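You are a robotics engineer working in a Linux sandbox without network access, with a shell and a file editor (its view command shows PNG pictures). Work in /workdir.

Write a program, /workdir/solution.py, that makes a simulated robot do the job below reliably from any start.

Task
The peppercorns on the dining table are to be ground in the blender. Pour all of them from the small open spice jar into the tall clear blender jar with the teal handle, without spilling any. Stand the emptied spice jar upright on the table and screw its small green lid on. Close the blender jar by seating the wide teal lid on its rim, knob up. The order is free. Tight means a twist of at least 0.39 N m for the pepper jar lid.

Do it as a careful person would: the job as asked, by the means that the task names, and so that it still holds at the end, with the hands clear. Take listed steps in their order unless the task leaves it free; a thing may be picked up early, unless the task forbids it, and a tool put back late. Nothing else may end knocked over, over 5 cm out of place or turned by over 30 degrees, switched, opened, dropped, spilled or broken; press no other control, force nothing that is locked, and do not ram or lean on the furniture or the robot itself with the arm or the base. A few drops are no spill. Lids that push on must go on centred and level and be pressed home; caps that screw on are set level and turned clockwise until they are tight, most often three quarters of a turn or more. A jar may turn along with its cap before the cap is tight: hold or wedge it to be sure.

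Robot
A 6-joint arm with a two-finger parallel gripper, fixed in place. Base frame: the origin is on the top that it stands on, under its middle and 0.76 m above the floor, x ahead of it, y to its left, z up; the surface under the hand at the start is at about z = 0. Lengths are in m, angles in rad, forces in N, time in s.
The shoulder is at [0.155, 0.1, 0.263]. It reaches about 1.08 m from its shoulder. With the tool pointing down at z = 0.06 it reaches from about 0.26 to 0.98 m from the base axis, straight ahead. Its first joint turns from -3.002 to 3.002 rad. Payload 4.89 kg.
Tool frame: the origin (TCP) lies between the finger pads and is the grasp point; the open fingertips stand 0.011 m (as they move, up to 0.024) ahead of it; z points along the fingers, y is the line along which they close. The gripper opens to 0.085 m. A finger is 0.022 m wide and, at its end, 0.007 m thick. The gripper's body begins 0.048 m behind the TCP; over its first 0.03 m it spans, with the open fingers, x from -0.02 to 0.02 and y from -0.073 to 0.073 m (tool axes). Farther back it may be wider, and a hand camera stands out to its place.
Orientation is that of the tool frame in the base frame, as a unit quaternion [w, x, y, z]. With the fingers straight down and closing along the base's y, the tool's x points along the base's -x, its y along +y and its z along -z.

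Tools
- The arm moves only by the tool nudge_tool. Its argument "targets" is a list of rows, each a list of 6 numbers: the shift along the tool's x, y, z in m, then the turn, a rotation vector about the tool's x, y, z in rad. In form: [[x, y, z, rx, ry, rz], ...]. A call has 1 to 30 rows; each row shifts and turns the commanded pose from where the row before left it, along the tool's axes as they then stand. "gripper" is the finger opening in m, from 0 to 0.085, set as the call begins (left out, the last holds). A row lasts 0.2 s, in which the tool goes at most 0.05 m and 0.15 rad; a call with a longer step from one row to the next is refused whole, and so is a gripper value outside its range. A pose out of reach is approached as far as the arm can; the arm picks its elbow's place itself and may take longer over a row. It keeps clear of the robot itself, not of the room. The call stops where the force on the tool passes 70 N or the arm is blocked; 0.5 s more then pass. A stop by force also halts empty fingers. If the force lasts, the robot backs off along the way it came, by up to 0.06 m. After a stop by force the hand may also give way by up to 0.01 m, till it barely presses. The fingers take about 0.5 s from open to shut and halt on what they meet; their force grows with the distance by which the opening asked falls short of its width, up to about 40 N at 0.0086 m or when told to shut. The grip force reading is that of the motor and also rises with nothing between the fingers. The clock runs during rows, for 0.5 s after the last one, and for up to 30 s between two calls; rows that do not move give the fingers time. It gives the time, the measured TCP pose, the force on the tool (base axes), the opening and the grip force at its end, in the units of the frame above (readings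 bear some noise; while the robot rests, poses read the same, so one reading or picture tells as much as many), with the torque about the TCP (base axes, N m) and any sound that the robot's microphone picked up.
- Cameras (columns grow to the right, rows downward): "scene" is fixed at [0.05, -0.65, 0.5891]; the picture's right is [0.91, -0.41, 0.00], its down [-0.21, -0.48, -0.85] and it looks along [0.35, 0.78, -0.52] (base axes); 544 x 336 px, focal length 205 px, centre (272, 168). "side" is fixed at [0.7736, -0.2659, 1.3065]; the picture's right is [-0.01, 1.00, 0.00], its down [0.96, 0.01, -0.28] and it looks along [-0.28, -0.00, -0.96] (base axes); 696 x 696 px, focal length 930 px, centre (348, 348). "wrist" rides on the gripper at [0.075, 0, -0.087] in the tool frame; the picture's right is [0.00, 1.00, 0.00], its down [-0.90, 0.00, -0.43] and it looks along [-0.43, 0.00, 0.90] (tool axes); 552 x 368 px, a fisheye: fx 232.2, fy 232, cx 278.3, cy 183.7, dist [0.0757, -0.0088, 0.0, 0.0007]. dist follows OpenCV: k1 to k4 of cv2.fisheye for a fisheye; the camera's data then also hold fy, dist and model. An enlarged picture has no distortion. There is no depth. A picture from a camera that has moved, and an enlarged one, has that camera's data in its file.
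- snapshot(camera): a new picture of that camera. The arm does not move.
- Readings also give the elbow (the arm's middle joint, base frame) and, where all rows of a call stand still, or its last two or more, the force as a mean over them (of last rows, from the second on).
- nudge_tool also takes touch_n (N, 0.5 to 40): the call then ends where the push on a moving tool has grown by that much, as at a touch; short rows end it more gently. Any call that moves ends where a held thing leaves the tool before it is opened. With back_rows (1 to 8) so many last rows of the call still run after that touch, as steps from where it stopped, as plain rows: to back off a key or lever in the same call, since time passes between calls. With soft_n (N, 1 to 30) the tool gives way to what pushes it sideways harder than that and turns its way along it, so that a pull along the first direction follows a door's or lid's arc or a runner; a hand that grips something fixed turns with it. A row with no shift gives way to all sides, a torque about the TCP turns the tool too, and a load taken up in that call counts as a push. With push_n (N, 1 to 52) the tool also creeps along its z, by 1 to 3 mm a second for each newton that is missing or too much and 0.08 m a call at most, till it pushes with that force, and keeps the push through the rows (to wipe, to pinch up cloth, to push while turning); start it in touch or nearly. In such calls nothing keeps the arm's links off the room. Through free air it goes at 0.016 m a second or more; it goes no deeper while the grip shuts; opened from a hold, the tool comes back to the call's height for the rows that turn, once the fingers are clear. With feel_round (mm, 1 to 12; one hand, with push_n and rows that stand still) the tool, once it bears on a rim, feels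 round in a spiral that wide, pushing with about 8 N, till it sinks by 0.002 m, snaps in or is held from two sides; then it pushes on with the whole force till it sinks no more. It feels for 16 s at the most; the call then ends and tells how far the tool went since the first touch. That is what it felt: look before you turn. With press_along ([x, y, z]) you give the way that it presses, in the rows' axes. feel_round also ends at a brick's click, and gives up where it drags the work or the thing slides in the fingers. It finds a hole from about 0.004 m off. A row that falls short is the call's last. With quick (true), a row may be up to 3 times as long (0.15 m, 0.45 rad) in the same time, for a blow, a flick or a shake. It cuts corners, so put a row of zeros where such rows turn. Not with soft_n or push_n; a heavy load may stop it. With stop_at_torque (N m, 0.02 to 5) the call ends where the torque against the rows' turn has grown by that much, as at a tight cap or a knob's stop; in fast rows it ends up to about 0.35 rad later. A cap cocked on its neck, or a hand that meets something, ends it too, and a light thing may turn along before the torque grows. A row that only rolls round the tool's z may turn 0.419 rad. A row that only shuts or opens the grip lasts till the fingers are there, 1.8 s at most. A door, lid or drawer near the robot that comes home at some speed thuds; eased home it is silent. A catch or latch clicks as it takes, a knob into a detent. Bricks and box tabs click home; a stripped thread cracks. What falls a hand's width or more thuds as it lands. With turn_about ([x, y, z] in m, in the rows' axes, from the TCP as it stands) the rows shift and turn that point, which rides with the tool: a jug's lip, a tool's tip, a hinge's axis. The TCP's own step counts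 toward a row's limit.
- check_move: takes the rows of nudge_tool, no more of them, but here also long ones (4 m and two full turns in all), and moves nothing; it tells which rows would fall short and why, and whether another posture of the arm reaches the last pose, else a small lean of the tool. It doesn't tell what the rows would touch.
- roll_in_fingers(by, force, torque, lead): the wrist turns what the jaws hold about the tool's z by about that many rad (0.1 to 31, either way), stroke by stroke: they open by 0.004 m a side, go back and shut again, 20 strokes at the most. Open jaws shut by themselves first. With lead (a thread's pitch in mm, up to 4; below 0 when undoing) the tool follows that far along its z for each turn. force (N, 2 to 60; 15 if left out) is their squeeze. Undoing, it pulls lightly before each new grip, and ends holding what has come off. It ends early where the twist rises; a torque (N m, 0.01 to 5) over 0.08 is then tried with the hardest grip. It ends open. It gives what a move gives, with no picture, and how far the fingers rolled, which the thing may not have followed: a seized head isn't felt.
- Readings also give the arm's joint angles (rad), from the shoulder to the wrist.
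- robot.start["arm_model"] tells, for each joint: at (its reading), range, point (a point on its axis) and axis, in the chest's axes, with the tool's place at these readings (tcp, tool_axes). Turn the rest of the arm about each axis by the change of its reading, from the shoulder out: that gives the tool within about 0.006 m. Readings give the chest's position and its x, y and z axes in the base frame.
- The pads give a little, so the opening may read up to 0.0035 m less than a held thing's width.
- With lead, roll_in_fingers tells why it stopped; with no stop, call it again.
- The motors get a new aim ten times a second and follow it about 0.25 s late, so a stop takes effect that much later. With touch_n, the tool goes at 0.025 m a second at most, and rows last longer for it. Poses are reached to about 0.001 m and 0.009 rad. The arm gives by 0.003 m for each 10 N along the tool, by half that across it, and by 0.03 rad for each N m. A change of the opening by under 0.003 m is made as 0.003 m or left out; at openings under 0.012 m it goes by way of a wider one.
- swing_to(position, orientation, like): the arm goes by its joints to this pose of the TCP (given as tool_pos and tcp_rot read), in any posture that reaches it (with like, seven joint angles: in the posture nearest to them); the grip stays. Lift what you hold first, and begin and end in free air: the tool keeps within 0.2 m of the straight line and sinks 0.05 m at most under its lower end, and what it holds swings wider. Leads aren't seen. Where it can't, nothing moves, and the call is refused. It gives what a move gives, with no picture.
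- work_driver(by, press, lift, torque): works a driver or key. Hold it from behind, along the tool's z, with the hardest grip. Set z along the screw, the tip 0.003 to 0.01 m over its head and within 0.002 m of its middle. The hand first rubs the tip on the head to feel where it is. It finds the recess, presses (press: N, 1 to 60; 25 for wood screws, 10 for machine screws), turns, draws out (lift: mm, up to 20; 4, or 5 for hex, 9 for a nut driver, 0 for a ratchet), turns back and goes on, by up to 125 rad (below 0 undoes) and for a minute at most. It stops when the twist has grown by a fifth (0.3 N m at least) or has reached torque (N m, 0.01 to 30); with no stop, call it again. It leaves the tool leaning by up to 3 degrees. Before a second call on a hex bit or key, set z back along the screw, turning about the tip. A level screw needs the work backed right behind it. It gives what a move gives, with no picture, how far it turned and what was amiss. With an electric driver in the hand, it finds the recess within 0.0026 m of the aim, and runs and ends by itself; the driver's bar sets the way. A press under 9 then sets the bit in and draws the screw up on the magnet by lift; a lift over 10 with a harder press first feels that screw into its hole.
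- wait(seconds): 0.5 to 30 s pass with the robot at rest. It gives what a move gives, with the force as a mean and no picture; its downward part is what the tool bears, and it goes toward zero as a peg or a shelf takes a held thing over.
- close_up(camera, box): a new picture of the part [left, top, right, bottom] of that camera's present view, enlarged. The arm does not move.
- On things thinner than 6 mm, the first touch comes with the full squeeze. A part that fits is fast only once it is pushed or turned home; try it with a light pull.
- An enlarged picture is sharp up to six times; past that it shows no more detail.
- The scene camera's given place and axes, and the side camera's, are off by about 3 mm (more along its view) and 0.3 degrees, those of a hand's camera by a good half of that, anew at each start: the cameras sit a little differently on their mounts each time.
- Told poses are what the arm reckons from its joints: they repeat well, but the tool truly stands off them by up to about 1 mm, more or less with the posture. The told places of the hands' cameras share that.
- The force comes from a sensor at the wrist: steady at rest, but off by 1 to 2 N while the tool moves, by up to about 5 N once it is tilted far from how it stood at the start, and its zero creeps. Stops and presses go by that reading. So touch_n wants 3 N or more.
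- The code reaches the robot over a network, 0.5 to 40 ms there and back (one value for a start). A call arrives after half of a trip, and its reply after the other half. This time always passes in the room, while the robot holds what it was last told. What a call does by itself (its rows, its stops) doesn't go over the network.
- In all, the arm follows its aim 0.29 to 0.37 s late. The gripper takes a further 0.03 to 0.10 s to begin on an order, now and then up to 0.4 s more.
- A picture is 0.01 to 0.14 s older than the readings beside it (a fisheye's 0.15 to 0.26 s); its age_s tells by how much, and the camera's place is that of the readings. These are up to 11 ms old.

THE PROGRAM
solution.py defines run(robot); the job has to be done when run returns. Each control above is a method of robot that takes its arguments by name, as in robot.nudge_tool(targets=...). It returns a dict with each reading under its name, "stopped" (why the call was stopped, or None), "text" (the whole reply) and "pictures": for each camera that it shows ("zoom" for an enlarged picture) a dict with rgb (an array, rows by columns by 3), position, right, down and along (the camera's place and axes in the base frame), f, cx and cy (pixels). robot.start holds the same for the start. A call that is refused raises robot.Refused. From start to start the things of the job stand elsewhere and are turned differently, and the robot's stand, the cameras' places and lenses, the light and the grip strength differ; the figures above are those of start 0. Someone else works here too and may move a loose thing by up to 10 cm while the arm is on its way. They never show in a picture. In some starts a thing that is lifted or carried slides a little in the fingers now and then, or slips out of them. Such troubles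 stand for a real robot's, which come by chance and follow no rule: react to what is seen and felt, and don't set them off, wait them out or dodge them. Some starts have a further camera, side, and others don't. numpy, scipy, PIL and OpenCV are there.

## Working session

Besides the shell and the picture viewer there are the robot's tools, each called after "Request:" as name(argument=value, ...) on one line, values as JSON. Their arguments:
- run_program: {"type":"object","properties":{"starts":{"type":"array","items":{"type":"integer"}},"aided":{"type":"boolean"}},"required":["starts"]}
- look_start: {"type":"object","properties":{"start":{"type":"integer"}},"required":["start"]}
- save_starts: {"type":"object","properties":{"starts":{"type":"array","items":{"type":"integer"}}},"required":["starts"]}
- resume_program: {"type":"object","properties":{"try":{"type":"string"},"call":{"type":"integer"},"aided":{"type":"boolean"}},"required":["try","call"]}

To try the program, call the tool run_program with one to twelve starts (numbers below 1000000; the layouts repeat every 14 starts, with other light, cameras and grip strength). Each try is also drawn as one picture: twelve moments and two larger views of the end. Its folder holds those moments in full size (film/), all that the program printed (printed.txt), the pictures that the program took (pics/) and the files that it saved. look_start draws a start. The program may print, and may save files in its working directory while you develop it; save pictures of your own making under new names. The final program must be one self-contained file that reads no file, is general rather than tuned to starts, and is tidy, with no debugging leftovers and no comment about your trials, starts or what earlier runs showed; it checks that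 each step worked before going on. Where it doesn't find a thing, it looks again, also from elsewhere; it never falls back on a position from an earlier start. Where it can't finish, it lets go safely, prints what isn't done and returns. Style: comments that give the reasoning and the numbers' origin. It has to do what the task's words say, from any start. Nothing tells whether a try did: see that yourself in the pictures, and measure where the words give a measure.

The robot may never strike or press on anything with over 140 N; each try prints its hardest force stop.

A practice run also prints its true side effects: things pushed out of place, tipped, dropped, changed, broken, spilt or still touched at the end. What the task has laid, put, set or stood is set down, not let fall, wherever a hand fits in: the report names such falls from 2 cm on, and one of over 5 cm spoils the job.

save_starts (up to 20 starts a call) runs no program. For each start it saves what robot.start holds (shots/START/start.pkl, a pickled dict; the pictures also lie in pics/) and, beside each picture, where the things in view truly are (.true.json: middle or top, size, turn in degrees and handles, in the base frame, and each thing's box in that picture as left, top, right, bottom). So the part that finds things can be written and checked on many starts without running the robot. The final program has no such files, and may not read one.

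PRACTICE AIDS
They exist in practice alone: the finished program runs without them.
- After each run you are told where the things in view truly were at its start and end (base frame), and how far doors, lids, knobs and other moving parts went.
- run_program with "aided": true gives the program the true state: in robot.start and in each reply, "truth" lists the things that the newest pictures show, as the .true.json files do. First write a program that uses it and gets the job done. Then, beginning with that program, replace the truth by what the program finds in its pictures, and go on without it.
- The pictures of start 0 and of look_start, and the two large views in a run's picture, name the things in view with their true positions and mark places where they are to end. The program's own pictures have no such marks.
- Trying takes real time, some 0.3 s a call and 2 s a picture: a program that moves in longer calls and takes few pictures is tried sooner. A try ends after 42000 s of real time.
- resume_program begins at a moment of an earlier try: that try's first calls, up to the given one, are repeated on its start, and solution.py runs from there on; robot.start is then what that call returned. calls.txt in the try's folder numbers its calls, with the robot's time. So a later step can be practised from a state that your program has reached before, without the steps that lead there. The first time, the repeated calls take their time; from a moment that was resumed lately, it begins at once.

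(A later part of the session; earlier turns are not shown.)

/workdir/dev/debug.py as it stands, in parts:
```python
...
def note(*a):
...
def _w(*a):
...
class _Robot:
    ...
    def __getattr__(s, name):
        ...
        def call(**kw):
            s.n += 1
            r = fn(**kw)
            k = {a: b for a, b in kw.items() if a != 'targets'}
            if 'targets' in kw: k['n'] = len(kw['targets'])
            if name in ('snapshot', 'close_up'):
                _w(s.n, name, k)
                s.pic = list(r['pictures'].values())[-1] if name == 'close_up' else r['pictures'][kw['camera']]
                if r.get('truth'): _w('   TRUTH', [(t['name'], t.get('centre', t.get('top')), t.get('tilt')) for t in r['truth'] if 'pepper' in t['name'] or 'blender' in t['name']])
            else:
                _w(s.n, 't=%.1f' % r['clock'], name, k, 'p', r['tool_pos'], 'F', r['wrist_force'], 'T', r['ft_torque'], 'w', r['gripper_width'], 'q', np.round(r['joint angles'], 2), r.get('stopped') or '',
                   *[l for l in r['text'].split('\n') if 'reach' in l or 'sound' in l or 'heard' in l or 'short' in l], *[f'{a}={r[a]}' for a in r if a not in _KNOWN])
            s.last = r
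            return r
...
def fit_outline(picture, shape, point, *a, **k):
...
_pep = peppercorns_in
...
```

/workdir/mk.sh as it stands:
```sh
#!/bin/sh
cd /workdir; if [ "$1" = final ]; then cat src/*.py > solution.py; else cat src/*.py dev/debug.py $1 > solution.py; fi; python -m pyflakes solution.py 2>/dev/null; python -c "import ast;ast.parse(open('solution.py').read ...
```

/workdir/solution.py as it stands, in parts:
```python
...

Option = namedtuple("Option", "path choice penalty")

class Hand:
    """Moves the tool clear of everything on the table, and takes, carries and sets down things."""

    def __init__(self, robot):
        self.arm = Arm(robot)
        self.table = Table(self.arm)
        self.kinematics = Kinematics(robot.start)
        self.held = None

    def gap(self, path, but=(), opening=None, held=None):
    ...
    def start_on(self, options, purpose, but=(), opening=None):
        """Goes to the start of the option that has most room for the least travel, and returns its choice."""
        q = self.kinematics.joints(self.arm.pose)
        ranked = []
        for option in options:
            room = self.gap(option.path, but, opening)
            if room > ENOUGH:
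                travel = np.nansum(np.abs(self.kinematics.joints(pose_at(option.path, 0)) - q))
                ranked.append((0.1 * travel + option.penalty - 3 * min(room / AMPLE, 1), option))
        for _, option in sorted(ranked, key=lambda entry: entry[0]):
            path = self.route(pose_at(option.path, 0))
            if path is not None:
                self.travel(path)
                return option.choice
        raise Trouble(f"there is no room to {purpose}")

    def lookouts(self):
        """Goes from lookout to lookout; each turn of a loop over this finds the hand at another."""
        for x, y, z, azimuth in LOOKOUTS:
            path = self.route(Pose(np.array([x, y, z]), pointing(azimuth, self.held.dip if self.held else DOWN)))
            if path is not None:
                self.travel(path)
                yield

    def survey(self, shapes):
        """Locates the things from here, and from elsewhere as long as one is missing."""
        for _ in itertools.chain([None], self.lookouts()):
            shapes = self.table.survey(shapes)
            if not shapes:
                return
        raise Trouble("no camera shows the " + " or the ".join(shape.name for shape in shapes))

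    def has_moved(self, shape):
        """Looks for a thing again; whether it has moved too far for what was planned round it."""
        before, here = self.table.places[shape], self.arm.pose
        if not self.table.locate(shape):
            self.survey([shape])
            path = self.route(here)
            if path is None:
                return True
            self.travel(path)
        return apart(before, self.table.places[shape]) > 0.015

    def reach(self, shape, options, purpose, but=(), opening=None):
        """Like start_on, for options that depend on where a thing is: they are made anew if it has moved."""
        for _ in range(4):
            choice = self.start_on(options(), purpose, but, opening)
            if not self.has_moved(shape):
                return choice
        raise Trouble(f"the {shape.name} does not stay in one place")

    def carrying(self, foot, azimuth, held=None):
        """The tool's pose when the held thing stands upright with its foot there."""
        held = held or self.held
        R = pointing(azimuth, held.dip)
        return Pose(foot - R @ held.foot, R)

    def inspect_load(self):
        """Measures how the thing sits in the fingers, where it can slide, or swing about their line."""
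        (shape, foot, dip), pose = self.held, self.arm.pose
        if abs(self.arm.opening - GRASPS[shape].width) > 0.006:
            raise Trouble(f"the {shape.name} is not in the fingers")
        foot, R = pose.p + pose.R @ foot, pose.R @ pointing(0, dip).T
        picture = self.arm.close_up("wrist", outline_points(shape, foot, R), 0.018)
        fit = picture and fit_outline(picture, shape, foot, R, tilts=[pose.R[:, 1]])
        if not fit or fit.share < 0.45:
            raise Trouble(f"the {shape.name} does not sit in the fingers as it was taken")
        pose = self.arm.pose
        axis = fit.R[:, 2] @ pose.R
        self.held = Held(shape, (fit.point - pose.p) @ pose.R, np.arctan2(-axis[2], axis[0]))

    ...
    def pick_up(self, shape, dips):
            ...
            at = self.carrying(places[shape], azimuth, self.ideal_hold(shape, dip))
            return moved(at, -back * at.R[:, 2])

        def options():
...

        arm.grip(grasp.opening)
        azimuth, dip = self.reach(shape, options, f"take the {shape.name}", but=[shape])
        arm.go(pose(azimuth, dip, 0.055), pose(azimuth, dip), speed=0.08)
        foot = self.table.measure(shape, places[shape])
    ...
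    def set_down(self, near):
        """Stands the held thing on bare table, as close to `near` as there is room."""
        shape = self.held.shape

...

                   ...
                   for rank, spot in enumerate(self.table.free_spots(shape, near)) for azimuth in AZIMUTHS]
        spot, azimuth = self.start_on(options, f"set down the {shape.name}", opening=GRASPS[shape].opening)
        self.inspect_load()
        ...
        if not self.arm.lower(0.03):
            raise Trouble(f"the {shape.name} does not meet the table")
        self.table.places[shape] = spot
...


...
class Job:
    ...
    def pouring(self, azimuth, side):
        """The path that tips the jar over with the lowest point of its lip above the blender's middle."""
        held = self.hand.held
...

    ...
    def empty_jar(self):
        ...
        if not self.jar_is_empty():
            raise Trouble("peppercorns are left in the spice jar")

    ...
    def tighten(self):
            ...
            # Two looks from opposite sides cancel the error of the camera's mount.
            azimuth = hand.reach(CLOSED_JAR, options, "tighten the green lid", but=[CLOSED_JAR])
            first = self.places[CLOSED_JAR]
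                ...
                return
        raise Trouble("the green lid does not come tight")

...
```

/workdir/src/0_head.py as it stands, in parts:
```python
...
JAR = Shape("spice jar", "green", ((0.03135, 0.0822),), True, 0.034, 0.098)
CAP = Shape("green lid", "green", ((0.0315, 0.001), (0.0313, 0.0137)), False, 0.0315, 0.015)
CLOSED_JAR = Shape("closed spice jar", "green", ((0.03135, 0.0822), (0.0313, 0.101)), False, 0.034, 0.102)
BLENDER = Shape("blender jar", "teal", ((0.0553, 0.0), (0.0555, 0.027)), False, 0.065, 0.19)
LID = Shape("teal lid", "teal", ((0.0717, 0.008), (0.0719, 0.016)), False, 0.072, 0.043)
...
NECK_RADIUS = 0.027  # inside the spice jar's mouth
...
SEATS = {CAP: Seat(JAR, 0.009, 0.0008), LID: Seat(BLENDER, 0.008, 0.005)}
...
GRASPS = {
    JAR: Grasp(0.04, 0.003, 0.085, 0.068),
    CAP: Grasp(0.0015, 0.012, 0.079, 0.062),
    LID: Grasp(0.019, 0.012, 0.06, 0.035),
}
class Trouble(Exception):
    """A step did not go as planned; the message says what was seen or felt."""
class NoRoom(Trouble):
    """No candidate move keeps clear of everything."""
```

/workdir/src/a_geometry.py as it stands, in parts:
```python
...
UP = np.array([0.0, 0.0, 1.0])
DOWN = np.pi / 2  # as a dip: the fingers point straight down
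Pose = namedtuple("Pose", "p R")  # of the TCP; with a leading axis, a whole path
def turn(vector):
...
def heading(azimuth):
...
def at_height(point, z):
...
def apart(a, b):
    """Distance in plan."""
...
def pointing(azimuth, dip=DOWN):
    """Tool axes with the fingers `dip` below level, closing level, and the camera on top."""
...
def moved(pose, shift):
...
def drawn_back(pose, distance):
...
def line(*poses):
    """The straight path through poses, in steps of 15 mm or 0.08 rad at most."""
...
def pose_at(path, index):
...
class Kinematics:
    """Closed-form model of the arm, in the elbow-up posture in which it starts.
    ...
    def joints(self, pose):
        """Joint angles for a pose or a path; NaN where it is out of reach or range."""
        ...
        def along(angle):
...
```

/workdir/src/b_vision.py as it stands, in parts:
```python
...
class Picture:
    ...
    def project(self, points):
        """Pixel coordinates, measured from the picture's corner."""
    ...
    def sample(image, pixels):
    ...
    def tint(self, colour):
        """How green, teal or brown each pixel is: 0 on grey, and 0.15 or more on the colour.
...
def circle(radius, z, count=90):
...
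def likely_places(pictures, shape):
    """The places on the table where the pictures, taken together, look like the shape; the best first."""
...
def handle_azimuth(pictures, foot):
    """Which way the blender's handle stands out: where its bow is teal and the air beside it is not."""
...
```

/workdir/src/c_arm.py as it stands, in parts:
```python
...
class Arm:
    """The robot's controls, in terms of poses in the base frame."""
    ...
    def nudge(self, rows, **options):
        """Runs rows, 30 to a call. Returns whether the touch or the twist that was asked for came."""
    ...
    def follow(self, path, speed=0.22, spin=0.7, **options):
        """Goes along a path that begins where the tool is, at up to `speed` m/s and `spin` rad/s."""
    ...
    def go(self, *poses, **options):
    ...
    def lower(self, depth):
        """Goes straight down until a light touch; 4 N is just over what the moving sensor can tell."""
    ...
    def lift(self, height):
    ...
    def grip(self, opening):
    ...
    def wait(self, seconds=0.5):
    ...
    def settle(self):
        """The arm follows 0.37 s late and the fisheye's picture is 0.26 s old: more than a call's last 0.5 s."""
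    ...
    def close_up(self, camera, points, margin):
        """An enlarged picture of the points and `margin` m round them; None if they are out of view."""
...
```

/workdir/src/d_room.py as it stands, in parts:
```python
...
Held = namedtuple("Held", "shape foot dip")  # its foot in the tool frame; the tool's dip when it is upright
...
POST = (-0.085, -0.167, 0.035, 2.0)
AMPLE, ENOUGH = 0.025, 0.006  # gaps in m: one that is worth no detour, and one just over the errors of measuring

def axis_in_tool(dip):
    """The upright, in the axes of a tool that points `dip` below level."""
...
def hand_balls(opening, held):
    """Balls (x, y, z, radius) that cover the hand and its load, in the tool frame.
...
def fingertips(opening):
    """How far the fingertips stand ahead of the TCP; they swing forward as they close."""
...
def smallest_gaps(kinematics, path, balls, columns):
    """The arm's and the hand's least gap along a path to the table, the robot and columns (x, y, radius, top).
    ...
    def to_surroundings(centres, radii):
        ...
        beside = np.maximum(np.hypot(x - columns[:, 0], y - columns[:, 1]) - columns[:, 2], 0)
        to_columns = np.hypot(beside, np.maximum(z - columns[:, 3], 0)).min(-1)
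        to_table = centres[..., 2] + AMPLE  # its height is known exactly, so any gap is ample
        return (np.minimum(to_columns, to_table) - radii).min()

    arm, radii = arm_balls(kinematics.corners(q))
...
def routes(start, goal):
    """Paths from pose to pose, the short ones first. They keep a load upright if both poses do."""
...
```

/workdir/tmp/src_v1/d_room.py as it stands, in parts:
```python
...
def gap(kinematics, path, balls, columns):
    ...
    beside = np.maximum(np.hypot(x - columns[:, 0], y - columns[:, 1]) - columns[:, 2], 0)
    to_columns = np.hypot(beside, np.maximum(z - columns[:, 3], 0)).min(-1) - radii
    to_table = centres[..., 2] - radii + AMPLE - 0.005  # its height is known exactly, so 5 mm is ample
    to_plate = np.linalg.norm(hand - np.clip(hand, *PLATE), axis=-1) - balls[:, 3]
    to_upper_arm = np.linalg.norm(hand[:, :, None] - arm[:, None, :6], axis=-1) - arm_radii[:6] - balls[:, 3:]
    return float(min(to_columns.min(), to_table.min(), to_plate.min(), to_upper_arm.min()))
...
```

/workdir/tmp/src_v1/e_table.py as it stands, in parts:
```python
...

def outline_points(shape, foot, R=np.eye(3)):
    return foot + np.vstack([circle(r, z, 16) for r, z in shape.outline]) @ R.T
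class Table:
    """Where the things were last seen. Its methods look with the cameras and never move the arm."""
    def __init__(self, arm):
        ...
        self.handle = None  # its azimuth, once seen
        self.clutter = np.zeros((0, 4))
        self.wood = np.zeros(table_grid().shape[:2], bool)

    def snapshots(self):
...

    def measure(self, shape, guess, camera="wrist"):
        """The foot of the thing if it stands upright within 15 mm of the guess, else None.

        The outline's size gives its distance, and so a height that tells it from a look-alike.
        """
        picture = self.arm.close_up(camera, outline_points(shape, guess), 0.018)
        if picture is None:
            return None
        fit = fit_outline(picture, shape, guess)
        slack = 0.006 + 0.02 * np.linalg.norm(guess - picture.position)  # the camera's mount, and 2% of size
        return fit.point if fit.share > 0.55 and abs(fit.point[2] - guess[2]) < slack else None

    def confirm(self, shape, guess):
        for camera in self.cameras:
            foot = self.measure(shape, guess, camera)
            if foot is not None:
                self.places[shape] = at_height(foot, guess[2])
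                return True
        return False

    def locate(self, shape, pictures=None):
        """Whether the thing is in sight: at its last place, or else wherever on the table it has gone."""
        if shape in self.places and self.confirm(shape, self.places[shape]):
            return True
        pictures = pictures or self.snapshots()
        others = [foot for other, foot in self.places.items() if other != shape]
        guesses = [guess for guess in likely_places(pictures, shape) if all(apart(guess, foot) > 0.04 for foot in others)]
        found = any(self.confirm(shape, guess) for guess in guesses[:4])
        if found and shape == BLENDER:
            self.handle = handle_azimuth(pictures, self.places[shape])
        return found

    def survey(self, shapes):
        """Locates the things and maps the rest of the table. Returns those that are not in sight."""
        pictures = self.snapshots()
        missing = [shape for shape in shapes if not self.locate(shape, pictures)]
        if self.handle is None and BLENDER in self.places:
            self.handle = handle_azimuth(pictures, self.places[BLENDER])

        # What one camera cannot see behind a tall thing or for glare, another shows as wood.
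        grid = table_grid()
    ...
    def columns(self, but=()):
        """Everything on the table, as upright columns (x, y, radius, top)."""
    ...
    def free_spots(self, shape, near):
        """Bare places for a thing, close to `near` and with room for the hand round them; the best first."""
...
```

```bash
cd /workdir && python - <<'EOF'
p='/workdir/src/d_room.py'; s=open(p).read()
s=s.replace('''        to_columns = np.hypot(beside, np.maximum(z - columns[:, 3], 0)).min(-1)
        to_table = centres[..., 2] + AMPLE  # its height is known exactly, so any gap is ample
        return (np.minimum(to_columns, to_table) - radii).min()
''','''        to_columns = np.hypot(beside, np.maximum(z - columns[:, 3], 0)).min(-1) - radii
        to_table = AMPLE + 5 * (centres[..., 2] - radii)  # its height is exact, so any gap at all is ample
        return min(to_columns.min(), to_table.min())
''')
open(p,'w').write(s)
p='/workdir/src/e_table.py'; s=open(p).read()
a=s.index('    def measure('); b=s.index('    def survey(')
s=s[:a]+'''    def measure(self, shape, guess, camera="wrist"):
        """The foot of the thing if it stands upright within 15 mm of the guess, else None.

        The outline's size gives its distance, and so a height that tells it from a look-alike.
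        """
        picture = self.arm.close_up(camera, outline_points(shape, guess), 0.018)
        if picture is None:
            return None
        foot, _, share = fit_outline(picture, shape, guess)
        sight = foot - picture.position
        distance = np.linalg.norm(sight)
        if share < FITS or abs(foot[2] - guess[2]) > 0.009 + 0.02 * distance:  # the camera's mount, and 2% of size
            return None
        face = picture.sample(picture.tint("green"), picture.project(foot + circle(0.012, CAP.height)))
        if shape == CAP and np.median(face) < 0.05:  # the jar's ring has the same outline
            return None
        if distance > 0.3:  # from afar, the height that it stands at gives the distance better than its size does
            return at_height(foot + sight * (guess[2] - foot[2]) / sight[2], guess[2])
        if guess[2] == 0:
            self.height_error = foot[2]
        return foot - self.height_error * UP

    def confirm(self, shape, guess):
        """Whether some camera shows the thing near the guess; if so, its place is noted."""
        for camera in self.cameras:
            foot = self.measure(shape, guess, camera)
            if foot is not None:
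                # A fixed camera is off by up to 12 mm, so it only tells of greater changes.
                if camera == "wrist" or shape not in self.places or apart(foot, self.places[shape]) > 0.012:
                    self.places[shape] = foot
                return True
        return False

    def is_on_vessel(self, lid):
        return lid in self.places and self.places[lid][2] > 0

    def locate(self, shape, pictures=None):
        """Whether the thing is in sight: at its last place, anywhere on the table, or on its vessel if a lid."""
        if shape in self.places and self.confirm(shape, self.places[shape]):
            return True
        if any(seat.vessel == shape and self.is_on_vessel(lid) for lid, seat in SEATS.items()):
            return True  # hidden under its lid
        pictures = pictures or self.snapshots()
        others = [foot for other, foot in self.places.items() if other != shape]
        guesses = [guess for guess in likely_places(pictures, shape) if all(apart(guess, foot) > 0.04 for foot in others)][:4]
        if shape in SEATS and SEATS[shape].vessel in self.places:
            vessel, depth, _ = SEATS[shape]
            guesses.append(at_height(self.places[vessel], vessel.height - depth / 2))
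        found = any(self.confirm(shape, guess) for guess in guesses)
        if found and shape == BLENDER:
            self.handle = handle_azimuth(pictures, self.places[shape])
        return found

'''+s[b:]
s=s.replace('''        self.clutter = np.zeros((0, 4))
''','''        self.height_error = 0.0  # how high the wrist camera, from close by, last saw the table
        self.clutter = np.zeros((0, 4))
''')
s=s.replace('''def outline_points(''','''FITS = 0.45  # the share of a half hidden outline; edges that fit by chance give up to 0.4


def outline_points(''')
open(p,'w').write(s)
EOF
cat > src/f_hand.py <<'EOF'


# ---------------------------------------------------------------- moving, taking and setting down

AZIMUTHS = np.arange(24) * np.pi / 12
HOVER = 0.08  # a grasp begins this far back, with the fingertips clear of every one of the things

# Poses (x, y, z, azimuth) from which the wrist camera overlooks the arm's half of the table.
LOOKOUTS = [(0.38, -0.22, 0.48, 2.3), (0.5, -0.42, 0.4, 2.3), (0.5, 0.1, 0.42, -2.6), (0.62, -0.2, 0.4, 3.1)]

Option = namedtuple("Option", "path choice penalty")


def ideal_hold(shape, dip):
    """How a thing sits in the fingers when it has been taken as GRASPS says; a finger is 22 mm wide."""
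    floor, ahead, _, width = GRASPS[shape]
    height = floor + 0.011 * abs(np.cos(dip)) + (fingertips(width) - ahead) * np.sin(dip)
    return Held(shape, [0, 0, ahead] - height * axis_in_tool(dip), dip)


def holding(held, foot, azimuth):
    """The tool's pose when the held thing stands upright with its foot there."""
    R = pointing(azimuth, held.dip)
    return Pose(foot - R @ held.foot, R)


class Hand:
    """Moves the tool clear of everything on the table, and takes, carries and sets down things."""

    def __init__(self, robot):
        self.arm = Arm(robot)
        self.table = Table(self.arm)
        self.places = self.table.places
        self.kinematics = Kinematics(robot.start)
        self.held = None

    # ---- finding a way

    def gaps(self, path, but=(), opening=None, held=None):
        balls = hand_balls(opening or self.arm.opening, held or self.held)
        return smallest_gaps(self.kinematics, path, balls, self.table.columns(but))

    def travel(self, goal):
        """Takes the shortest path that has as much room as its ends. Returns False if no path has enough."""
        here = self.gaps(line(self.arm.pose))
        needed = np.clip(here - 0.001, -0.5, ENOUGH)
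        wanted = np.minimum(np.minimum(here, self.gaps(line(goal))), AMPLE) - 0.002
        best, best_margin = None, -np.inf
        for path in routes(self.arm.pose, goal):
            room = self.gaps(path)
            if np.all(room > needed) and min(room - wanted) > best_margin:
                best, best_margin = path, min(room - wanted)
                if best_margin >= 0:
                    break
        if best is not None:
            self.arm.follow(best, speed=0.15 if self.held else 0.22)  # gently, so that the peppercorns stay at rest
        return best is not None

    def start_on(self, options, purpose, but=(), opening=None):
        """Goes to the start of the option that has most room for the least travel, and returns its choice."""
        q = self.kinematics.joints(self.arm.pose)
        ranked = []
        for option in options:
            room = self.gaps(option.path, but, opening)
            if room.min() > ENOUGH:
                travel = np.nansum(np.abs(self.kinematics.joints(pose_at(option.path, 0)) - q))
                ranked.append((0.1 * travel + option.penalty - 3 * np.minimum(room / AMPLE, 1).sum(), option))
        for _, option in sorted(ranked, key=lambda entry: entry[0]):
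            if self.travel(pose_at(option.path, 0)):
                return option.choice
        raise NoRoom(f"there is no room to {purpose}")

    # ---- looking

    def lookouts(self):
        """Goes from lookout to lookout; each turn of a loop over this finds the hand at another."""
        for x, y, z, azimuth in LOOKOUTS:
            if self.travel(Pose(np.array([x, y, z]), pointing(azimuth, self.held.dip if self.held else DOWN))):
                yield

    def find(self, shapes):
        """Looks for things from elsewhere, as long as one of them is missing."""
        lookouts = self.lookouts()
        while shapes:
            if next(lookouts, "no more") is not None:
                raise Trouble("no camera shows the " + " or the ".join(shape.name for shape in shapes))
            shapes = self.table.survey(shapes)

    def has_moved(self, shape):
        """Looks for a thing again; whether it has moved too far for what was planned round it."""
        before, here = self.places[shape], self.arm.pose
        if not self.table.locate(shape):
            self.find([shape])
            return apart(before, self.places[shape]) > 0.015 or not self.travel(here)
        return apart(before, self.places[shape]) > 0.015

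    def reach(self, shape, options, purpose, but=(), opening=None):
        """Like start_on, for options that depend on where a thing is: they are made anew if it has moved."""
        for _ in range(5):
            choice = self.start_on(options(), purpose, but, opening)
            if not self.has_moved(shape):
                return choice
        raise Trouble(f"the {shape.name} does not stay in one place")

    def look_at(self, shape, aside):
        """A close picture from above, with the TCP `aside` behind the thing; the camera is 75 mm ahead of it."""
        def options():
            over = self.places[shape] + (shape.height + 0.075) * UP
            return [Option(line(Pose(over - aside * heading(azimuth), pointing(azimuth))), None, 0) for azimuth in AZIMUTHS]

        self.reach(shape, options, f"look at the {shape.name}")
        return self.arm.close_up("wrist", outline_points(shape, self.places[shape]), 0.01)

    def inspect_load(self):
        """Measures how the thing sits in the fingers, where it can slide, or swing about their line."""
        self.arm.settle()
        (shape, foot, dip), pose = self.held, self.arm.pose
        if not self.grips(shape):
            raise Trouble(f"the {shape.name} is not in the fingers")
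        foot, R = pose.p + pose.R @ foot, pose.R @ pointing(0, dip).T
        picture = self.arm.close_up("wrist", outline_points(shape, foot, R), 0.018)
        fit = picture and fit_outline(picture, shape, foot, R, tilts=[pose.R[:, 1]])
        if not fit or fit.share < FITS:
            raise Trouble(f"the {shape.name} does not sit in the fingers as it was taken")
        axis = fit.R[:, 2] @ pose.R
        foot = fit.point - self.table.height_error * UP
        self.held = Held(shape, (foot - pose.p) @ pose.R, np.arctan2(-axis[2], axis[0]))

    # ---- handling

    def grips(self, shape):
        return abs(self.arm.opening - GRASPS[shape].width) < 0.006  # the pads give by up to 3.5 mm

    def close_on(self, held):
        self.arm.grip(0.0)
        if not self.grips(held.shape):
            raise Trouble(f"the fingers closed to {self.arm.opening:.3f} m on the {held.shape.name}")
        self.held = held

    def grasp_pose(self, shape, azimuth, dip):
        return holding(ideal_hold(shape, dip), self.places[shape], azimuth)

    def grasp_option(self, shape, azimuth, dip, penalty=0.0, onward=()):
        grasp = self.grasp_pose(shape, azimuth, dip)
        return Option(line(drawn_back(grasp, HOVER), grasp, *onward), (azimuth, dip), penalty)

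    def close_in(self, shape, azimuth, dip):
        """Goes round a thing in two steps, with a look after each. If it is not there, backs out and says so."""
        start = self.arm.pose
        for back in (0.045, 0.0):
            touched = self.arm.go(drawn_back(self.grasp_pose(shape, azimuth, dip), back), speed=0.025, touch_n=6)
            foot = self.table.measure(shape, self.places[shape])
            if touched or foot is None or apart(foot, self.places[shape]) > 0.006:
                self.arm.go(start, speed=0.08)
                return False
        return True

    def take(self, shape, options):
        """Grips a thing where it stands, by one of the grasp options. Returns the azimuth and the thing's place."""
        self.arm.grip(GRASPS[shape].opening)
        for _ in range(3):
            but = [shape, SEATS[shape].vessel] if shape == CAP and self.table.is_on_vessel(CAP) else [shape]
            azimuth, dip = self.reach(shape, options, f"take the {shape.name}", but)
            if self.close_in(shape, azimuth, dip):
                self.close_on(ideal_hold(shape, dip))
                return azimuth, self.places.pop(shape)
        raise Trouble(f"the fingers do not get round the {shape.name}")

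    def pick_up(self, shape, choices):
        """Takes a thing by one of the choices (azimuth, dip, penalty), and lifts it just clear."""
        self.take(shape, lambda: [self.grasp_option(shape, *choice) for choice in choices])

        # A thing that lies by the edge of the robot's plate is also drawn away from it.
        lifted = moved(self.arm.pose, 0.02 * UP)
        ends = [lifted] + [moved(lifted, 0.04 * heading(azimuth)) for azimuth in AZIMUTHS[::2]]
        end = max(ends, key=lambda end: min(*self.gaps(line(moved(end, 0.01 * UP), moved(end, 0.1 * UP))), 0.015))
        self.arm.go(lifted, moved(end, 0.01 * UP), speed=0.08)
        self.inspect_load()

    def let_go(self, foot):
        """Leaves the held thing with its foot there, and draws the fingers back the way they came."""
        shape, self.held = self.held.shape, None
        self.places[shape] = foot
        self.arm.grip(GRASPS[shape].opening)
        self.arm.go(drawn_back(self.arm.pose, HOVER), speed=0.1)

    def set_down(self, near):
        """Stands the held thing on bare table, as close to `near` as there is room."""
        shape = self.held.shape

        def way(spot, azimuth):
            down = holding(self.held, spot, azimuth)
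            return line(moved(down, 0.04 * UP), down, drawn_back(down, HOVER))

        options = [Option(way(spot, azimuth), (spot, azimuth), 0.7 * rank)
                   for rank, spot in enumerate(self.table.free_spots(shape, near)) for azimuth in AZIMUTHS]
        spot, azimuth = self.start_on(options, f"set down the {shape.name}", opening=GRASPS[shape].opening)
        with contextlib.suppress(Trouble):  # however it sits in the fingers, the touch will tell when it is down
            self.inspect_load()
        self.arm.go(holding(self.held, spot + 0.02 * UP, azimuth), speed=0.08)
        if not self.arm.lower(0.04):
            raise Trouble(f"the {shape.name} does not meet the table")
        self.let_go(spot)
EOF
cat > src/g_job.py <<'EOF'


# ---------------------------------------------------------------- the job

# The jar is taken from the side, which leaves its mouth free; a 30 degree dip keeps the wrist above
# the crockery. Rolled by 2.95 rad while the dip is taken out, its mouth points 148 degrees from up.
JAR_DIP, FULL_ROLL = np.radians(30), 2.95
POUR_HEIGHT = 0.3  # of the TCP: the lip stays 6 to 8 cm over the rim, and the camera clears it when it swings under

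LID_DIPS = np.radians([90, 72, 55, 42])  # near the robot, only a leaning tool keeps the shoulder off the blender
FLIP_DIPS = np.radians([35, 125])  # a quarter turn apart, with wrist and camera clear of the table at both
OVER_RIM = 0.02  # a lid is carried over its vessel this high, in case it has slid down in the fingers

STROKE = 3.0  # rad: half of the last joint's range, so that half of all azimuths can serve
PALM = 0.047  # this far behind the TCP, the green lid comes to bear between the open hand's knuckles
TWIST = 0.47  # N m: the 0.39 that is asked for, and a margin for the sensor's noise


class Job:
    def __init__(self, robot):
        self.hand = Hand(robot)
        self.arm, self.table, self.places = self.hand.arm, self.hand.table, self.hand.places
        self.things = [LID, CAP, JAR, BLENDER]  # the plainest first: a place that is taken is no candidate
        self.homes = {}  # where each was first seen
        self.poured = False

    def look_round(self, needed):
        """Locates all things, and does not rest until it has the needed ones."""
        self.hand.find([shape for shape in self.table.survey(self.things) if shape in needed])
        self.homes = {**self.places, **self.homes}

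    # ---- the peppercorns

    def pouring(self, azimuth, side):
        """The path that tips the jar over with the lowest point of its lip above the blender's middle."""
        held = self.hand.held
        axis = axis_in_tool(held.dip)
        rolls = np.linspace(0.01, FULL_ROLL, 45)
        R = np.array([pointing(azimuth, held.dip * max(1 - roll / 2.6, 0)) @ turn([0, 0, side * roll]) for roll in rolls])
        axes = R @ axis
        tipping = axes * [1, 1, 0] / np.linalg.norm(axes[:, :2], axis=1, keepdims=True)
        lip = R @ (held.foot + JAR.height * axis) + NECK_RADIUS * axes[:, 2:] * tipping
        # The stream arcs on by about 35 mm before it lands, so the lip stays half of that short.
        p = self.places[BLENDER] - 0.017 * tipping - lip
        p[:, 2] = POUR_HEIGHT
        return Pose(p, R)

    def pour(self):
        def options():
            return [Option(self.pouring(azimuth, side), (azimuth, side), 0) for azimuth in AZIMUTHS for side in (1, -1)]

        choice = self.hand.reach(BLENDER, options, "pour")
        self.hand.inspect_load()
        path = self.pouring(*choice)
        self.arm.go(pose_at(path, 0), speed=0.08)
        self.arm.follow(path, spin=0.35)  # slowly, for a thin stream
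        self.arm.wait(1.5)
        self.poured = True
        self.arm.follow(pose_at(path, slice(None, None, -1)))

    def jar_is_empty(self):
        return not shows_peppercorns(self.hand.look_at(JAR, 0.075), self.places[JAR])

    def empty_jar(self):
        if self.poured and self.jar_is_empty():
            return
        self.hand.pick_up(JAR, [(azimuth, JAR_DIP, 0) for azimuth in AZIMUTHS])
        self.pour()
        self.hand.set_down(self.homes[JAR])
        if not self.jar_is_empty():
            raise Trouble("peppercorns are left in the spice jar")

    # ---- either lid

    def pick_up_lid(self, lid, dips, ways):
        """Takes a lid in a hold that one of the ways onto its vessel suits, best without turning it."""
        choices = []
        for rank, dip in enumerate(dips):
            held = ideal_hold(lid, dip)
            suited = {way.choice for way in ways(held)
                      if self.hand.gaps(way.path, [lid, JAR], GRASPS[lid].width, held).min() > 2 * ENOUGH}
            if suited:
                choices += [(azimuth, dip, 0.8 * rank + (azimuth not in suited)) for azimuth in AZIMUTHS]
        self.hand.pick_up(lid, choices)

    @contextlib.contextmanager
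    def making_room(self, lid):
        """If the lid lies where it cannot be taken as needed, moves it into the open for the next attempt."""
        try:
            yield
        except NoRoom:
            self.hand.pick_up(lid, [(azimuth, dip, 0.8 * rank) for rank, dip in enumerate(LID_DIPS) for azimuth in AZIMUTHS])
            self.hand.set_down(self.homes[CAP])
            raise

    def seat(self, ways):
        """Lowers the held lid onto its vessel until it sinks past the rim. Returns the place of its foot.

        Lid and vessel are measured by the same camera from the same pose, so the error of its mount
        drops out. What is left is the arm's own; a lid that lands on the rim is tried a little aside.
        """
        hand, arm, lid = self.hand, self.arm, self.hand.held.shape
        vessel, depth, play = SEATS[lid]
        for _ in range(3):
            azimuth = hand.reach(vessel, lambda: ways(hand.held), f"put on the {lid.name}", but=[JAR])
            rim = at_height(self.places[vessel], vessel.height)
            for aside in (np.zeros(3), *circle(play, 0, 4)):
                hand.inspect_load()
                arm.go(holding(hand.held, rim + aside + OVER_RIM * UP, azimuth), speed=0.15)
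                touched = arm.lower(OVER_RIM + 2 * depth)
                foot = arm.pose.p + arm.pose.R @ hand.held.foot
                if touched and foot[2] < rim[2] - depth / 2:
                    return foot
                arm.lift(rim[2] + OVER_RIM - foot[2])
                if not touched:
                    break
        raise Trouble(f"the {lid.name} does not go onto the {vessel.name}")

    # ---- the green lid

    def turn_cap_over(self):
        """Two quarter turns about the line of the fingers, with the lid standing on its edge in between."""
        hand, arm = self.hand, self.arm
        low, high = FLIP_DIPS
        first, second = ideal_hold(CAP, low), ideal_hold(CAP, high)

        def poses(spot, azimuth):
            def pose(held, dip, height):  # of the lid's middle
                R = pointing(azimuth, dip)
                return Pose(at_height(spot, height) - R @ (held.foot + CAP.height / 2 * axis_in_tool(held.dip)), R)

            on_edge = CAP.radius + 0.006
            return (pose(first, low, on_edge), pose(first, high, on_edge), pose(second, low, CAP.radius),
                    pose(second, low, on_edge), pose(second, high, on_edge), pose(second, high, CAP.height))

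        azimuth, spot = hand.take(CAP, lambda: [hand.grasp_option(CAP, azimuth, low, 0, poses(self.places[CAP], azimuth))
                                                for azimuth in AZIMUTHS])
        way = poses(spot, azimuth)
        arm.go(*way[:2], speed=0.05)
        arm.lower(0.015)
        hand.held = None
        arm.grip(0.085)
        arm.go(way[2], speed=0.05)
        hand.close_on(second)
        arm.go(*way[3:], speed=0.05)
        arm.lower(0.015)
        hand.let_go(spot)

    def cap_is_upside_down(self):
        return shows_underside(self.hand.look_at(CAP, 0), self.places[CAP])

    def cap_ways(self, held):
        """Ways onto the jar and through the first stroke. They begin with the camera right over the jar."""
        rim = at_height(self.places[JAR], JAR.height)
        return [Option(line(holding(held, rim + OVER_RIM * UP - 0.07 * heading(azimuth), azimuth),
                            *[holding(held, rim, azimuth - angle) for angle in (0, STROKE / 2, STROKE)]), azimuth, 0)
                for azimuth in AZIMUTHS]

    def note_jar_closed(self):
        self.things = [LID, CLOSED_JAR, BLENDER]
        self.places[CLOSED_JAR] = self.places.pop(JAR)
        self.places.pop(CAP, None)
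        self.hand.held = None

    def put_cap_on(self):
        """Seats the lid and starts it on its thread; a push of 18 N keeps the light jar from turning along."""
        hand, arm = self.hand, self.arm
        with self.making_room(CAP):
            if self.cap_is_upside_down():
                if self.table.is_on_vessel(CAP):
                    raise NoRoom("the green lid lies upside down on the jar")
                self.turn_cap_over()
                if self.cap_is_upside_down():
                    raise Trouble("the green lid is still upside down")
            if self.table.is_on_vessel(CAP) and self.places[CAP][2] < JAR.height - 0.7 * SEATS[CAP].depth:
                return self.note_jar_closed()  # it has dropped onto the neck by itself
            self.pick_up_lid(CAP, [DOWN], self.cap_ways)
        self.seat(self.cap_ways)
        _, foot, dip = hand.held
        self.note_jar_closed()
        arm.nudge(np.zeros((4, 6)), push_n=18)
        arm.nudge([[0, 0, 0, *(-STROKE / 30 * axis_in_tool(dip))]] * 30, push_n=18, stop_at_torque=0.15, turn_about=foot.tolist())
        arm.grip(0.085)
        arm.lift(0.06)

    def tighten(self):
        """Turns the lid with the palm of the open hand pressed on it, until the twist is reached.

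        The one hand has to hold the jar as well, and does so by pressing it on the table, whose friction
        holds about 0.01 N m for each N. The fingers would fold or slide under that push; the knuckles do not.
        """
        hand, arm = self.hand, self.arm

        def over(azimuth, height):
            return Pose(at_height(self.places[CLOSED_JAR], CLOSED_JAR.height - PALM + height), pointing(azimuth))

        def options():
            return [Option(line(over(azimuth, 0.11), *[over(azimuth - stroke * part, 0) for part in (0, 0.5, 1)]),
                           (azimuth, stroke), STROKE - stroke) for azimuth in AZIMUTHS for stroke in (STROKE, 2, 1)]

        arm.grip(0.085)
        for _ in range(6):
            azimuth, stroke = hand.reach(CLOSED_JAR, options, "tighten the green lid", but=[CLOSED_JAR])
            touched = arm.go(over(azimuth, 0.07), over(azimuth, 0.012), speed=0.025, touch_n=4) or arm.lower(0.02)
            tight = False
            if touched and arm.pose.p[2] < over(azimuth, 0.008).p[2]:
                arm.nudge(np.zeros((8, 6)), push_n=52)  # the most that push_n gives
                arm.nudge([[0, 0, 0.002, 0, 0, 0]])  # and 7 N more by the arm's give, which stays short of its 70 N stop
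                note("pressed", arm.pose.p, arm.reading["wrist_force"], arm.reading["ft_torque"])
                tight = arm.nudge([[0, 0, 0, 0, 0, 0.1]] * int(stroke / 0.1), stop_at_torque=TWIST)
            arm.lift(over(azimuth, 0.11).p[2] - arm.pose.p[2])
            if tight:
                return
        raise Trouble("the green lid does not come tight")

    def close_jar(self):
        if CAP in self.things:
            self.put_cap_on()
        self.tighten()
        if not self.table.confirm(CLOSED_JAR, self.places[CLOSED_JAR]):
            raise Trouble("the closed spice jar is not standing where it was")

    # ---- the teal lid

    def lid_ways(self, held):
        """Ways onto the blender. They begin where the camera sees its foot clear of the held lid."""
        options = []
        for azimuth, side in itertools.product(AZIMUTHS, (1, -1)):
            foot = at_height(self.places[BLENDER], BLENDER.height + OVER_RIM)
            over = holding(held, foot, azimuth)
            camera = over.p + over.R @ WRIST_CAMERA
            hidden = camera + (foot - camera) * camera[2] / (camera[2] - foot[2])  # the middle of what the lid hides
            # That patch of table is 0.22 m in radius, and the blender's foot 0.055 m.
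            shift = at_height(foot - hidden, 0) - 0.3 * heading(azimuth + side * np.pi / 4)
            options.append(Option(line(moved(over, shift), over), azimuth, 0))
        return options

    def close_blender(self):
        hand, arm = self.hand, self.arm
        with self.making_room(LID):
            self.pick_up_lid(LID, LID_DIPS, self.lid_ways)
        foot = self.seat(self.lid_ways)
        arm.lift(-0.004)  # presses it home with 15 N
        hand.let_go(foot)
        foot = self.table.measure(LID, foot)
        if foot is None or abs(foot[2] - (BLENDER.height - SEATS[LID].depth)) > SEATS[LID].depth / 2:
            raise Trouble("the teal lid does not lie in the rim")

    # ---- mishaps

    def free_hand(self):
        """Sets down what the hand still holds, opens it and takes it to a lookout."""
        hand, arm = self.hand, self.arm
        if hand.held and arm.opening < GRASPS[hand.held.shape].width - 0.01:
            hand.held = None
        if hand.held:
            arm.lift(0.02)
            hand.set_down(self.homes[JAR if hand.held.shape == JAR else CAP])
        arm.grip(0.085)
        arm.lift(0.03)
        next(hand.lookouts(), None)

    def attempt(self, step, needed):
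        """Runs a step until it works, with a free hand and a new survey after each mishap."""
        for count in range(8):
            try:
                if count:
                    self.free_hand()
                if count or not all(shape in self.places for shape in needed if shape in self.things):
                    self.look_round(needed)
                step()
                return True
            except (Trouble, self.arm.robot.Refused) as trouble:
                print(f"Mishap: {trouble}.")
        return False


def run(robot):
    job = Job(robot)
    steps = [("pour the peppercorns into the blender", job.empty_jar, job.things),
             ("screw the spice jar shut", job.close_jar, [CAP, JAR, CLOSED_JAR]),
             ("close the blender jar", job.close_blender, [LID, BLENDER])]
    for what, step, needed in steps:
        # Closed jars would only be in the way of whoever has to finish the pouring.
        done = (job.poured or step == job.empty_jar) and job.attempt(step, needed)
        if not done:
            print(f"Not done: {what}.")
        with contextlib.suppress(Trouble, robot.Refused):
            if not done or step == job.close_blender:
                job.free_hand()
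EOF
python - <<'EOF'
p='/workdir/src/d_room.py'; s=open(p).read()
s=s.replace('''AMPLE, ENOUGH''','''WRIST_CAMERA = np.array([0.075, 0.0, -0.087])  # in the tool frame, from the robot's description
AMPLE, ENOUGH''',1)
open(p,'w').write(s)
p='/workdir/dev/debug.py'; s=open(p).read()
a=s.index('_pep = '); b=s.index('_init = ')
s=s[:a]+'''_pep = shows_peppercorns
def shows_peppercorns(picture, foot):
    r = _pep(picture, foot); _w('NOTE pepper', r); pickle.dump((_rob.pic, foot), open('pep%03d.pkl' % _rob.n, 'wb')); return r
_und = shows_underside
def shows_underside(picture, foot):
    r = _und(picture, foot); _w('NOTE underside', r); pickle.dump((_rob.pic, foot), open('und%03d.pkl' % _rob.n, 'wb')); return r
_start_on = Hand.start_on
def _so(self, options, purpose, but=(), opening=None):
    c = _start_on(self, options, purpose, but, opening)
    _w('NOTE chose', purpose, c, 'gap', max((self.gaps(o.path, but, opening) for o in options if o.choice is c or (purpose[:3] == 'put' and o.choice == c)), key=min) if c is not None else ''); return c
Hand.start_on = _so
'''+s[b:]
open(p,'w').write(s)
EOF
./mk.sh
```

```text
1222 solution.py
```

```bash
cd /workdir && python - <<'EOF'
p='/workdir/src/f_hand.py'; s=open(p).read()
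a=s.index('    def find(self'); b=s.index('    def reach(')
s=s[:a]+'''    def survey(self, shapes, needed):
        """Locates the things from here, and from elsewhere as long as a needed one is missing."""
        for _ in itertools.chain([None], self.lookouts()):
            shapes = self.table.survey(shapes)
            if not set(shapes) & set(needed):
                return
        raise Trouble("no camera shows the " + " or the ".join(shape.name for shape in shapes))

    def has_moved(self, shape):
        """Looks for a thing again; whether it has moved too far for what was planned round it."""
        before, here = self.places[shape], self.arm.pose
        if self.table.locate(shape):
            return apart(before, self.places[shape]) > ASTRAY
        self.survey([shape], [shape])
        return apart(before, self.places[shape]) > ASTRAY or not self.travel(here)

'''+s[b:]
s=s.replace('''HOVER = 0.08''','''ASTRAY = 0.015  # more than any camera errs by: someone has moved the thing
HOVER = 0.08''',1)
a=s.index('    def close_in('); b=s.index('    def pick_up(')
s=s[:a]+'''    def close_in(self, shape, goal):
        """Moves the open fingers round a thing, with a look half way and at the pose that `goal()` gives.

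        Returns whether the thing is between them; if it is not, they are drawn back.
        """
        start = self.arm.pose
        for back, slack in ((0.045, ASTRAY), (0.0, 0.005)):  # the fingers clear it by 8 mm a side
            touched = self.arm.go(drawn_back(goal(), back), speed=0.025, touch_n=6)
            foot = self.table.measure(shape, self.places[shape])
            if touched or foot is None or apart(foot, self.places[shape]) > slack:
                self.arm.go(start, speed=0.08)
                return False
            self.places[shape] = foot
        return True

    def take(self, shape, options):
        """Grips a thing where it stands, by one of the grasp options. Returns the azimuth and the thing's place."""
        self.arm.grip(GRASPS[shape].opening)
        but = [shape, JAR] if self.table.is_on_vessel(shape) else [shape]
        for _ in range(3):
            azimuth, dip = self.reach(shape, options, f"take the {shape.name}", but)
            if self.close_in(shape, lambda: self.grasp_pose(shape, azimuth, dip)):
                self.close_on(ideal_hold(shape, dip))
                return azimuth, self.places.pop(shape)
        raise Trouble(f"the fingers do not get round the {shape.name}")

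'''+s[b:]
open(p,'w').write(s)

p='/workdir/src/g_job.py'; s=open(p).read()
a=s.index('        self.homes = {}'); b=s.index('    # ---- the peppercorns')
s=s[:a]+'''        self.home = None  # where the spice jar was first seen
        self.poured = False

    def set_down(self):
        """The jar goes back to where it stood; a lid further out, where the arm has room on all sides."""
        self.hand.set_down(self.home * (1 if self.hand.held.shape == JAR else 1.3))

'''+s[b:]
s=s.replace("        self.hand.set_down(self.homes[JAR])\n","        self.set_down()\n").replace("            self.hand.set_down(self.homes[CAP])\n","            self.set_down()\n")
s=s.replace('''        path = self.pouring(*choice)
        self.arm.go(pose_at(path, 0), speed=0.08)
        self.arm.follow(path, spin=0.35)  # slowly, for a thin stream
        self.arm.wait(1.5)
        self.poured = True
        self.arm.follow(pose_at(path, slice(None, None, -1)))
''','''        path, aim = self.pouring(*choice), self.places[BLENDER]
        self.arm.go(pose_at(path, 0), speed=0.08)
        self.arm.follow(pose_at(path, np.s_[:DRY + 1]))
        if self.table.locate(BLENDER) and apart(aim, self.places[BLENDER]) > ASTRAY:
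            self.arm.follow(pose_at(path, np.s_[DRY::-1]))
            raise Trouble("the blender jar is no longer under the spice jar")
        self.arm.follow(pose_at(path, np.s_[DRY:]), spin=0.35)  # slowly, for a thin stream
        self.arm.wait(1.5)
        self.poured = True
        self.arm.follow(pose_at(path, np.s_[::-1]))
''')
s=s.replace('''
LID_DIPS =''','''DRY = 13  # of the pour's 45 poses, this one tilts the jar by 45 degrees: a last look, before anything runs out

LID_DIPS =''',1)
s=s.replace('''        if self.poured and self.jar_is_empty():
            return
''','''        if self.poured and self.jar_is_empty():
            return
        if self.home is None:
            self.home = self.places[JAR]
''')
s=s.replace("if touched and foot[2] < rim[2] - depth / 2:","if touched and abs(rim[2] - foot[2] - depth) < depth / 2:")
a=s.index('            touched = arm.go(over(azimuth, 0.07)'); b=s.index('        raise Trouble("the green lid does not come tight")')
s=s[:a]+'''            if not hand.close_in(CLOSED_JAR, lambda: over(azimuth, 0.04)):
                continue
            tight = False
            if arm.lower(0.05) and arm.pose.p[2] < over(azimuth, 0.007).p[2]:  # a loose lid stands up to 3 mm higher
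                arm.nudge(np.zeros((8, 6)), push_n=52)  # the most that push_n gives
                arm.nudge([[0, 0, 0.002, 0, 0, 0]])  # and 7 N more by the arm's give, which stays short of its 70 N stop
                tight = arm.nudge([[0, 0, 0, 0, 0, 0.1]] * round(stroke / 0.1), stop_at_torque=TWIST)
            arm.lift(over(azimuth, 0.11).p[2] - arm.pose.p[2])
            if tight:
                return
'''+s[b:]
s=s.replace("            hand.set_down(self.homes[JAR if hand.held.shape == JAR else CAP])\n","            self.set_down()\n")
s=s[:s.index('    def attempt(')]+'''    def do(self, what, step, needed):
        """Runs a step until it works, with a free hand and a new survey after each mishap."""
        mishaps = Trouble, self.arm.robot.Refused
        for attempt in range(8):
            try:
                if attempt:
                    self.free_hand()
                if attempt or any(shape in needed and shape not in self.places for shape in self.things):
                    self.hand.survey(self.things, needed)
                return step()
            except mishaps as mishap:
                print(f"Mishap: {mishap}.")
        print(f"Not done: {what}.")
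        with contextlib.suppress(*mishaps):
            self.free_hand()


def run(robot):
    job = Job(robot)
    job.do("emptying the spice jar into the blender", job.empty_jar, [JAR, BLENDER])
    if not job.poured:
        print("Not done: closing the two jars, which has to wait for the pouring.")
        return
    job.do("screwing the spice jar shut", job.close_jar, [CAP, JAR, CLOSED_JAR])
    job.do("closing the blender jar", job.close_blender, [LID, BLENDER])
    with contextlib.suppress(Trouble, robot.Refused):
        job.free_hand()
'''
open(p,'w').write(s)
EOF
./mk.sh
```

```text
1232 solution.py
```

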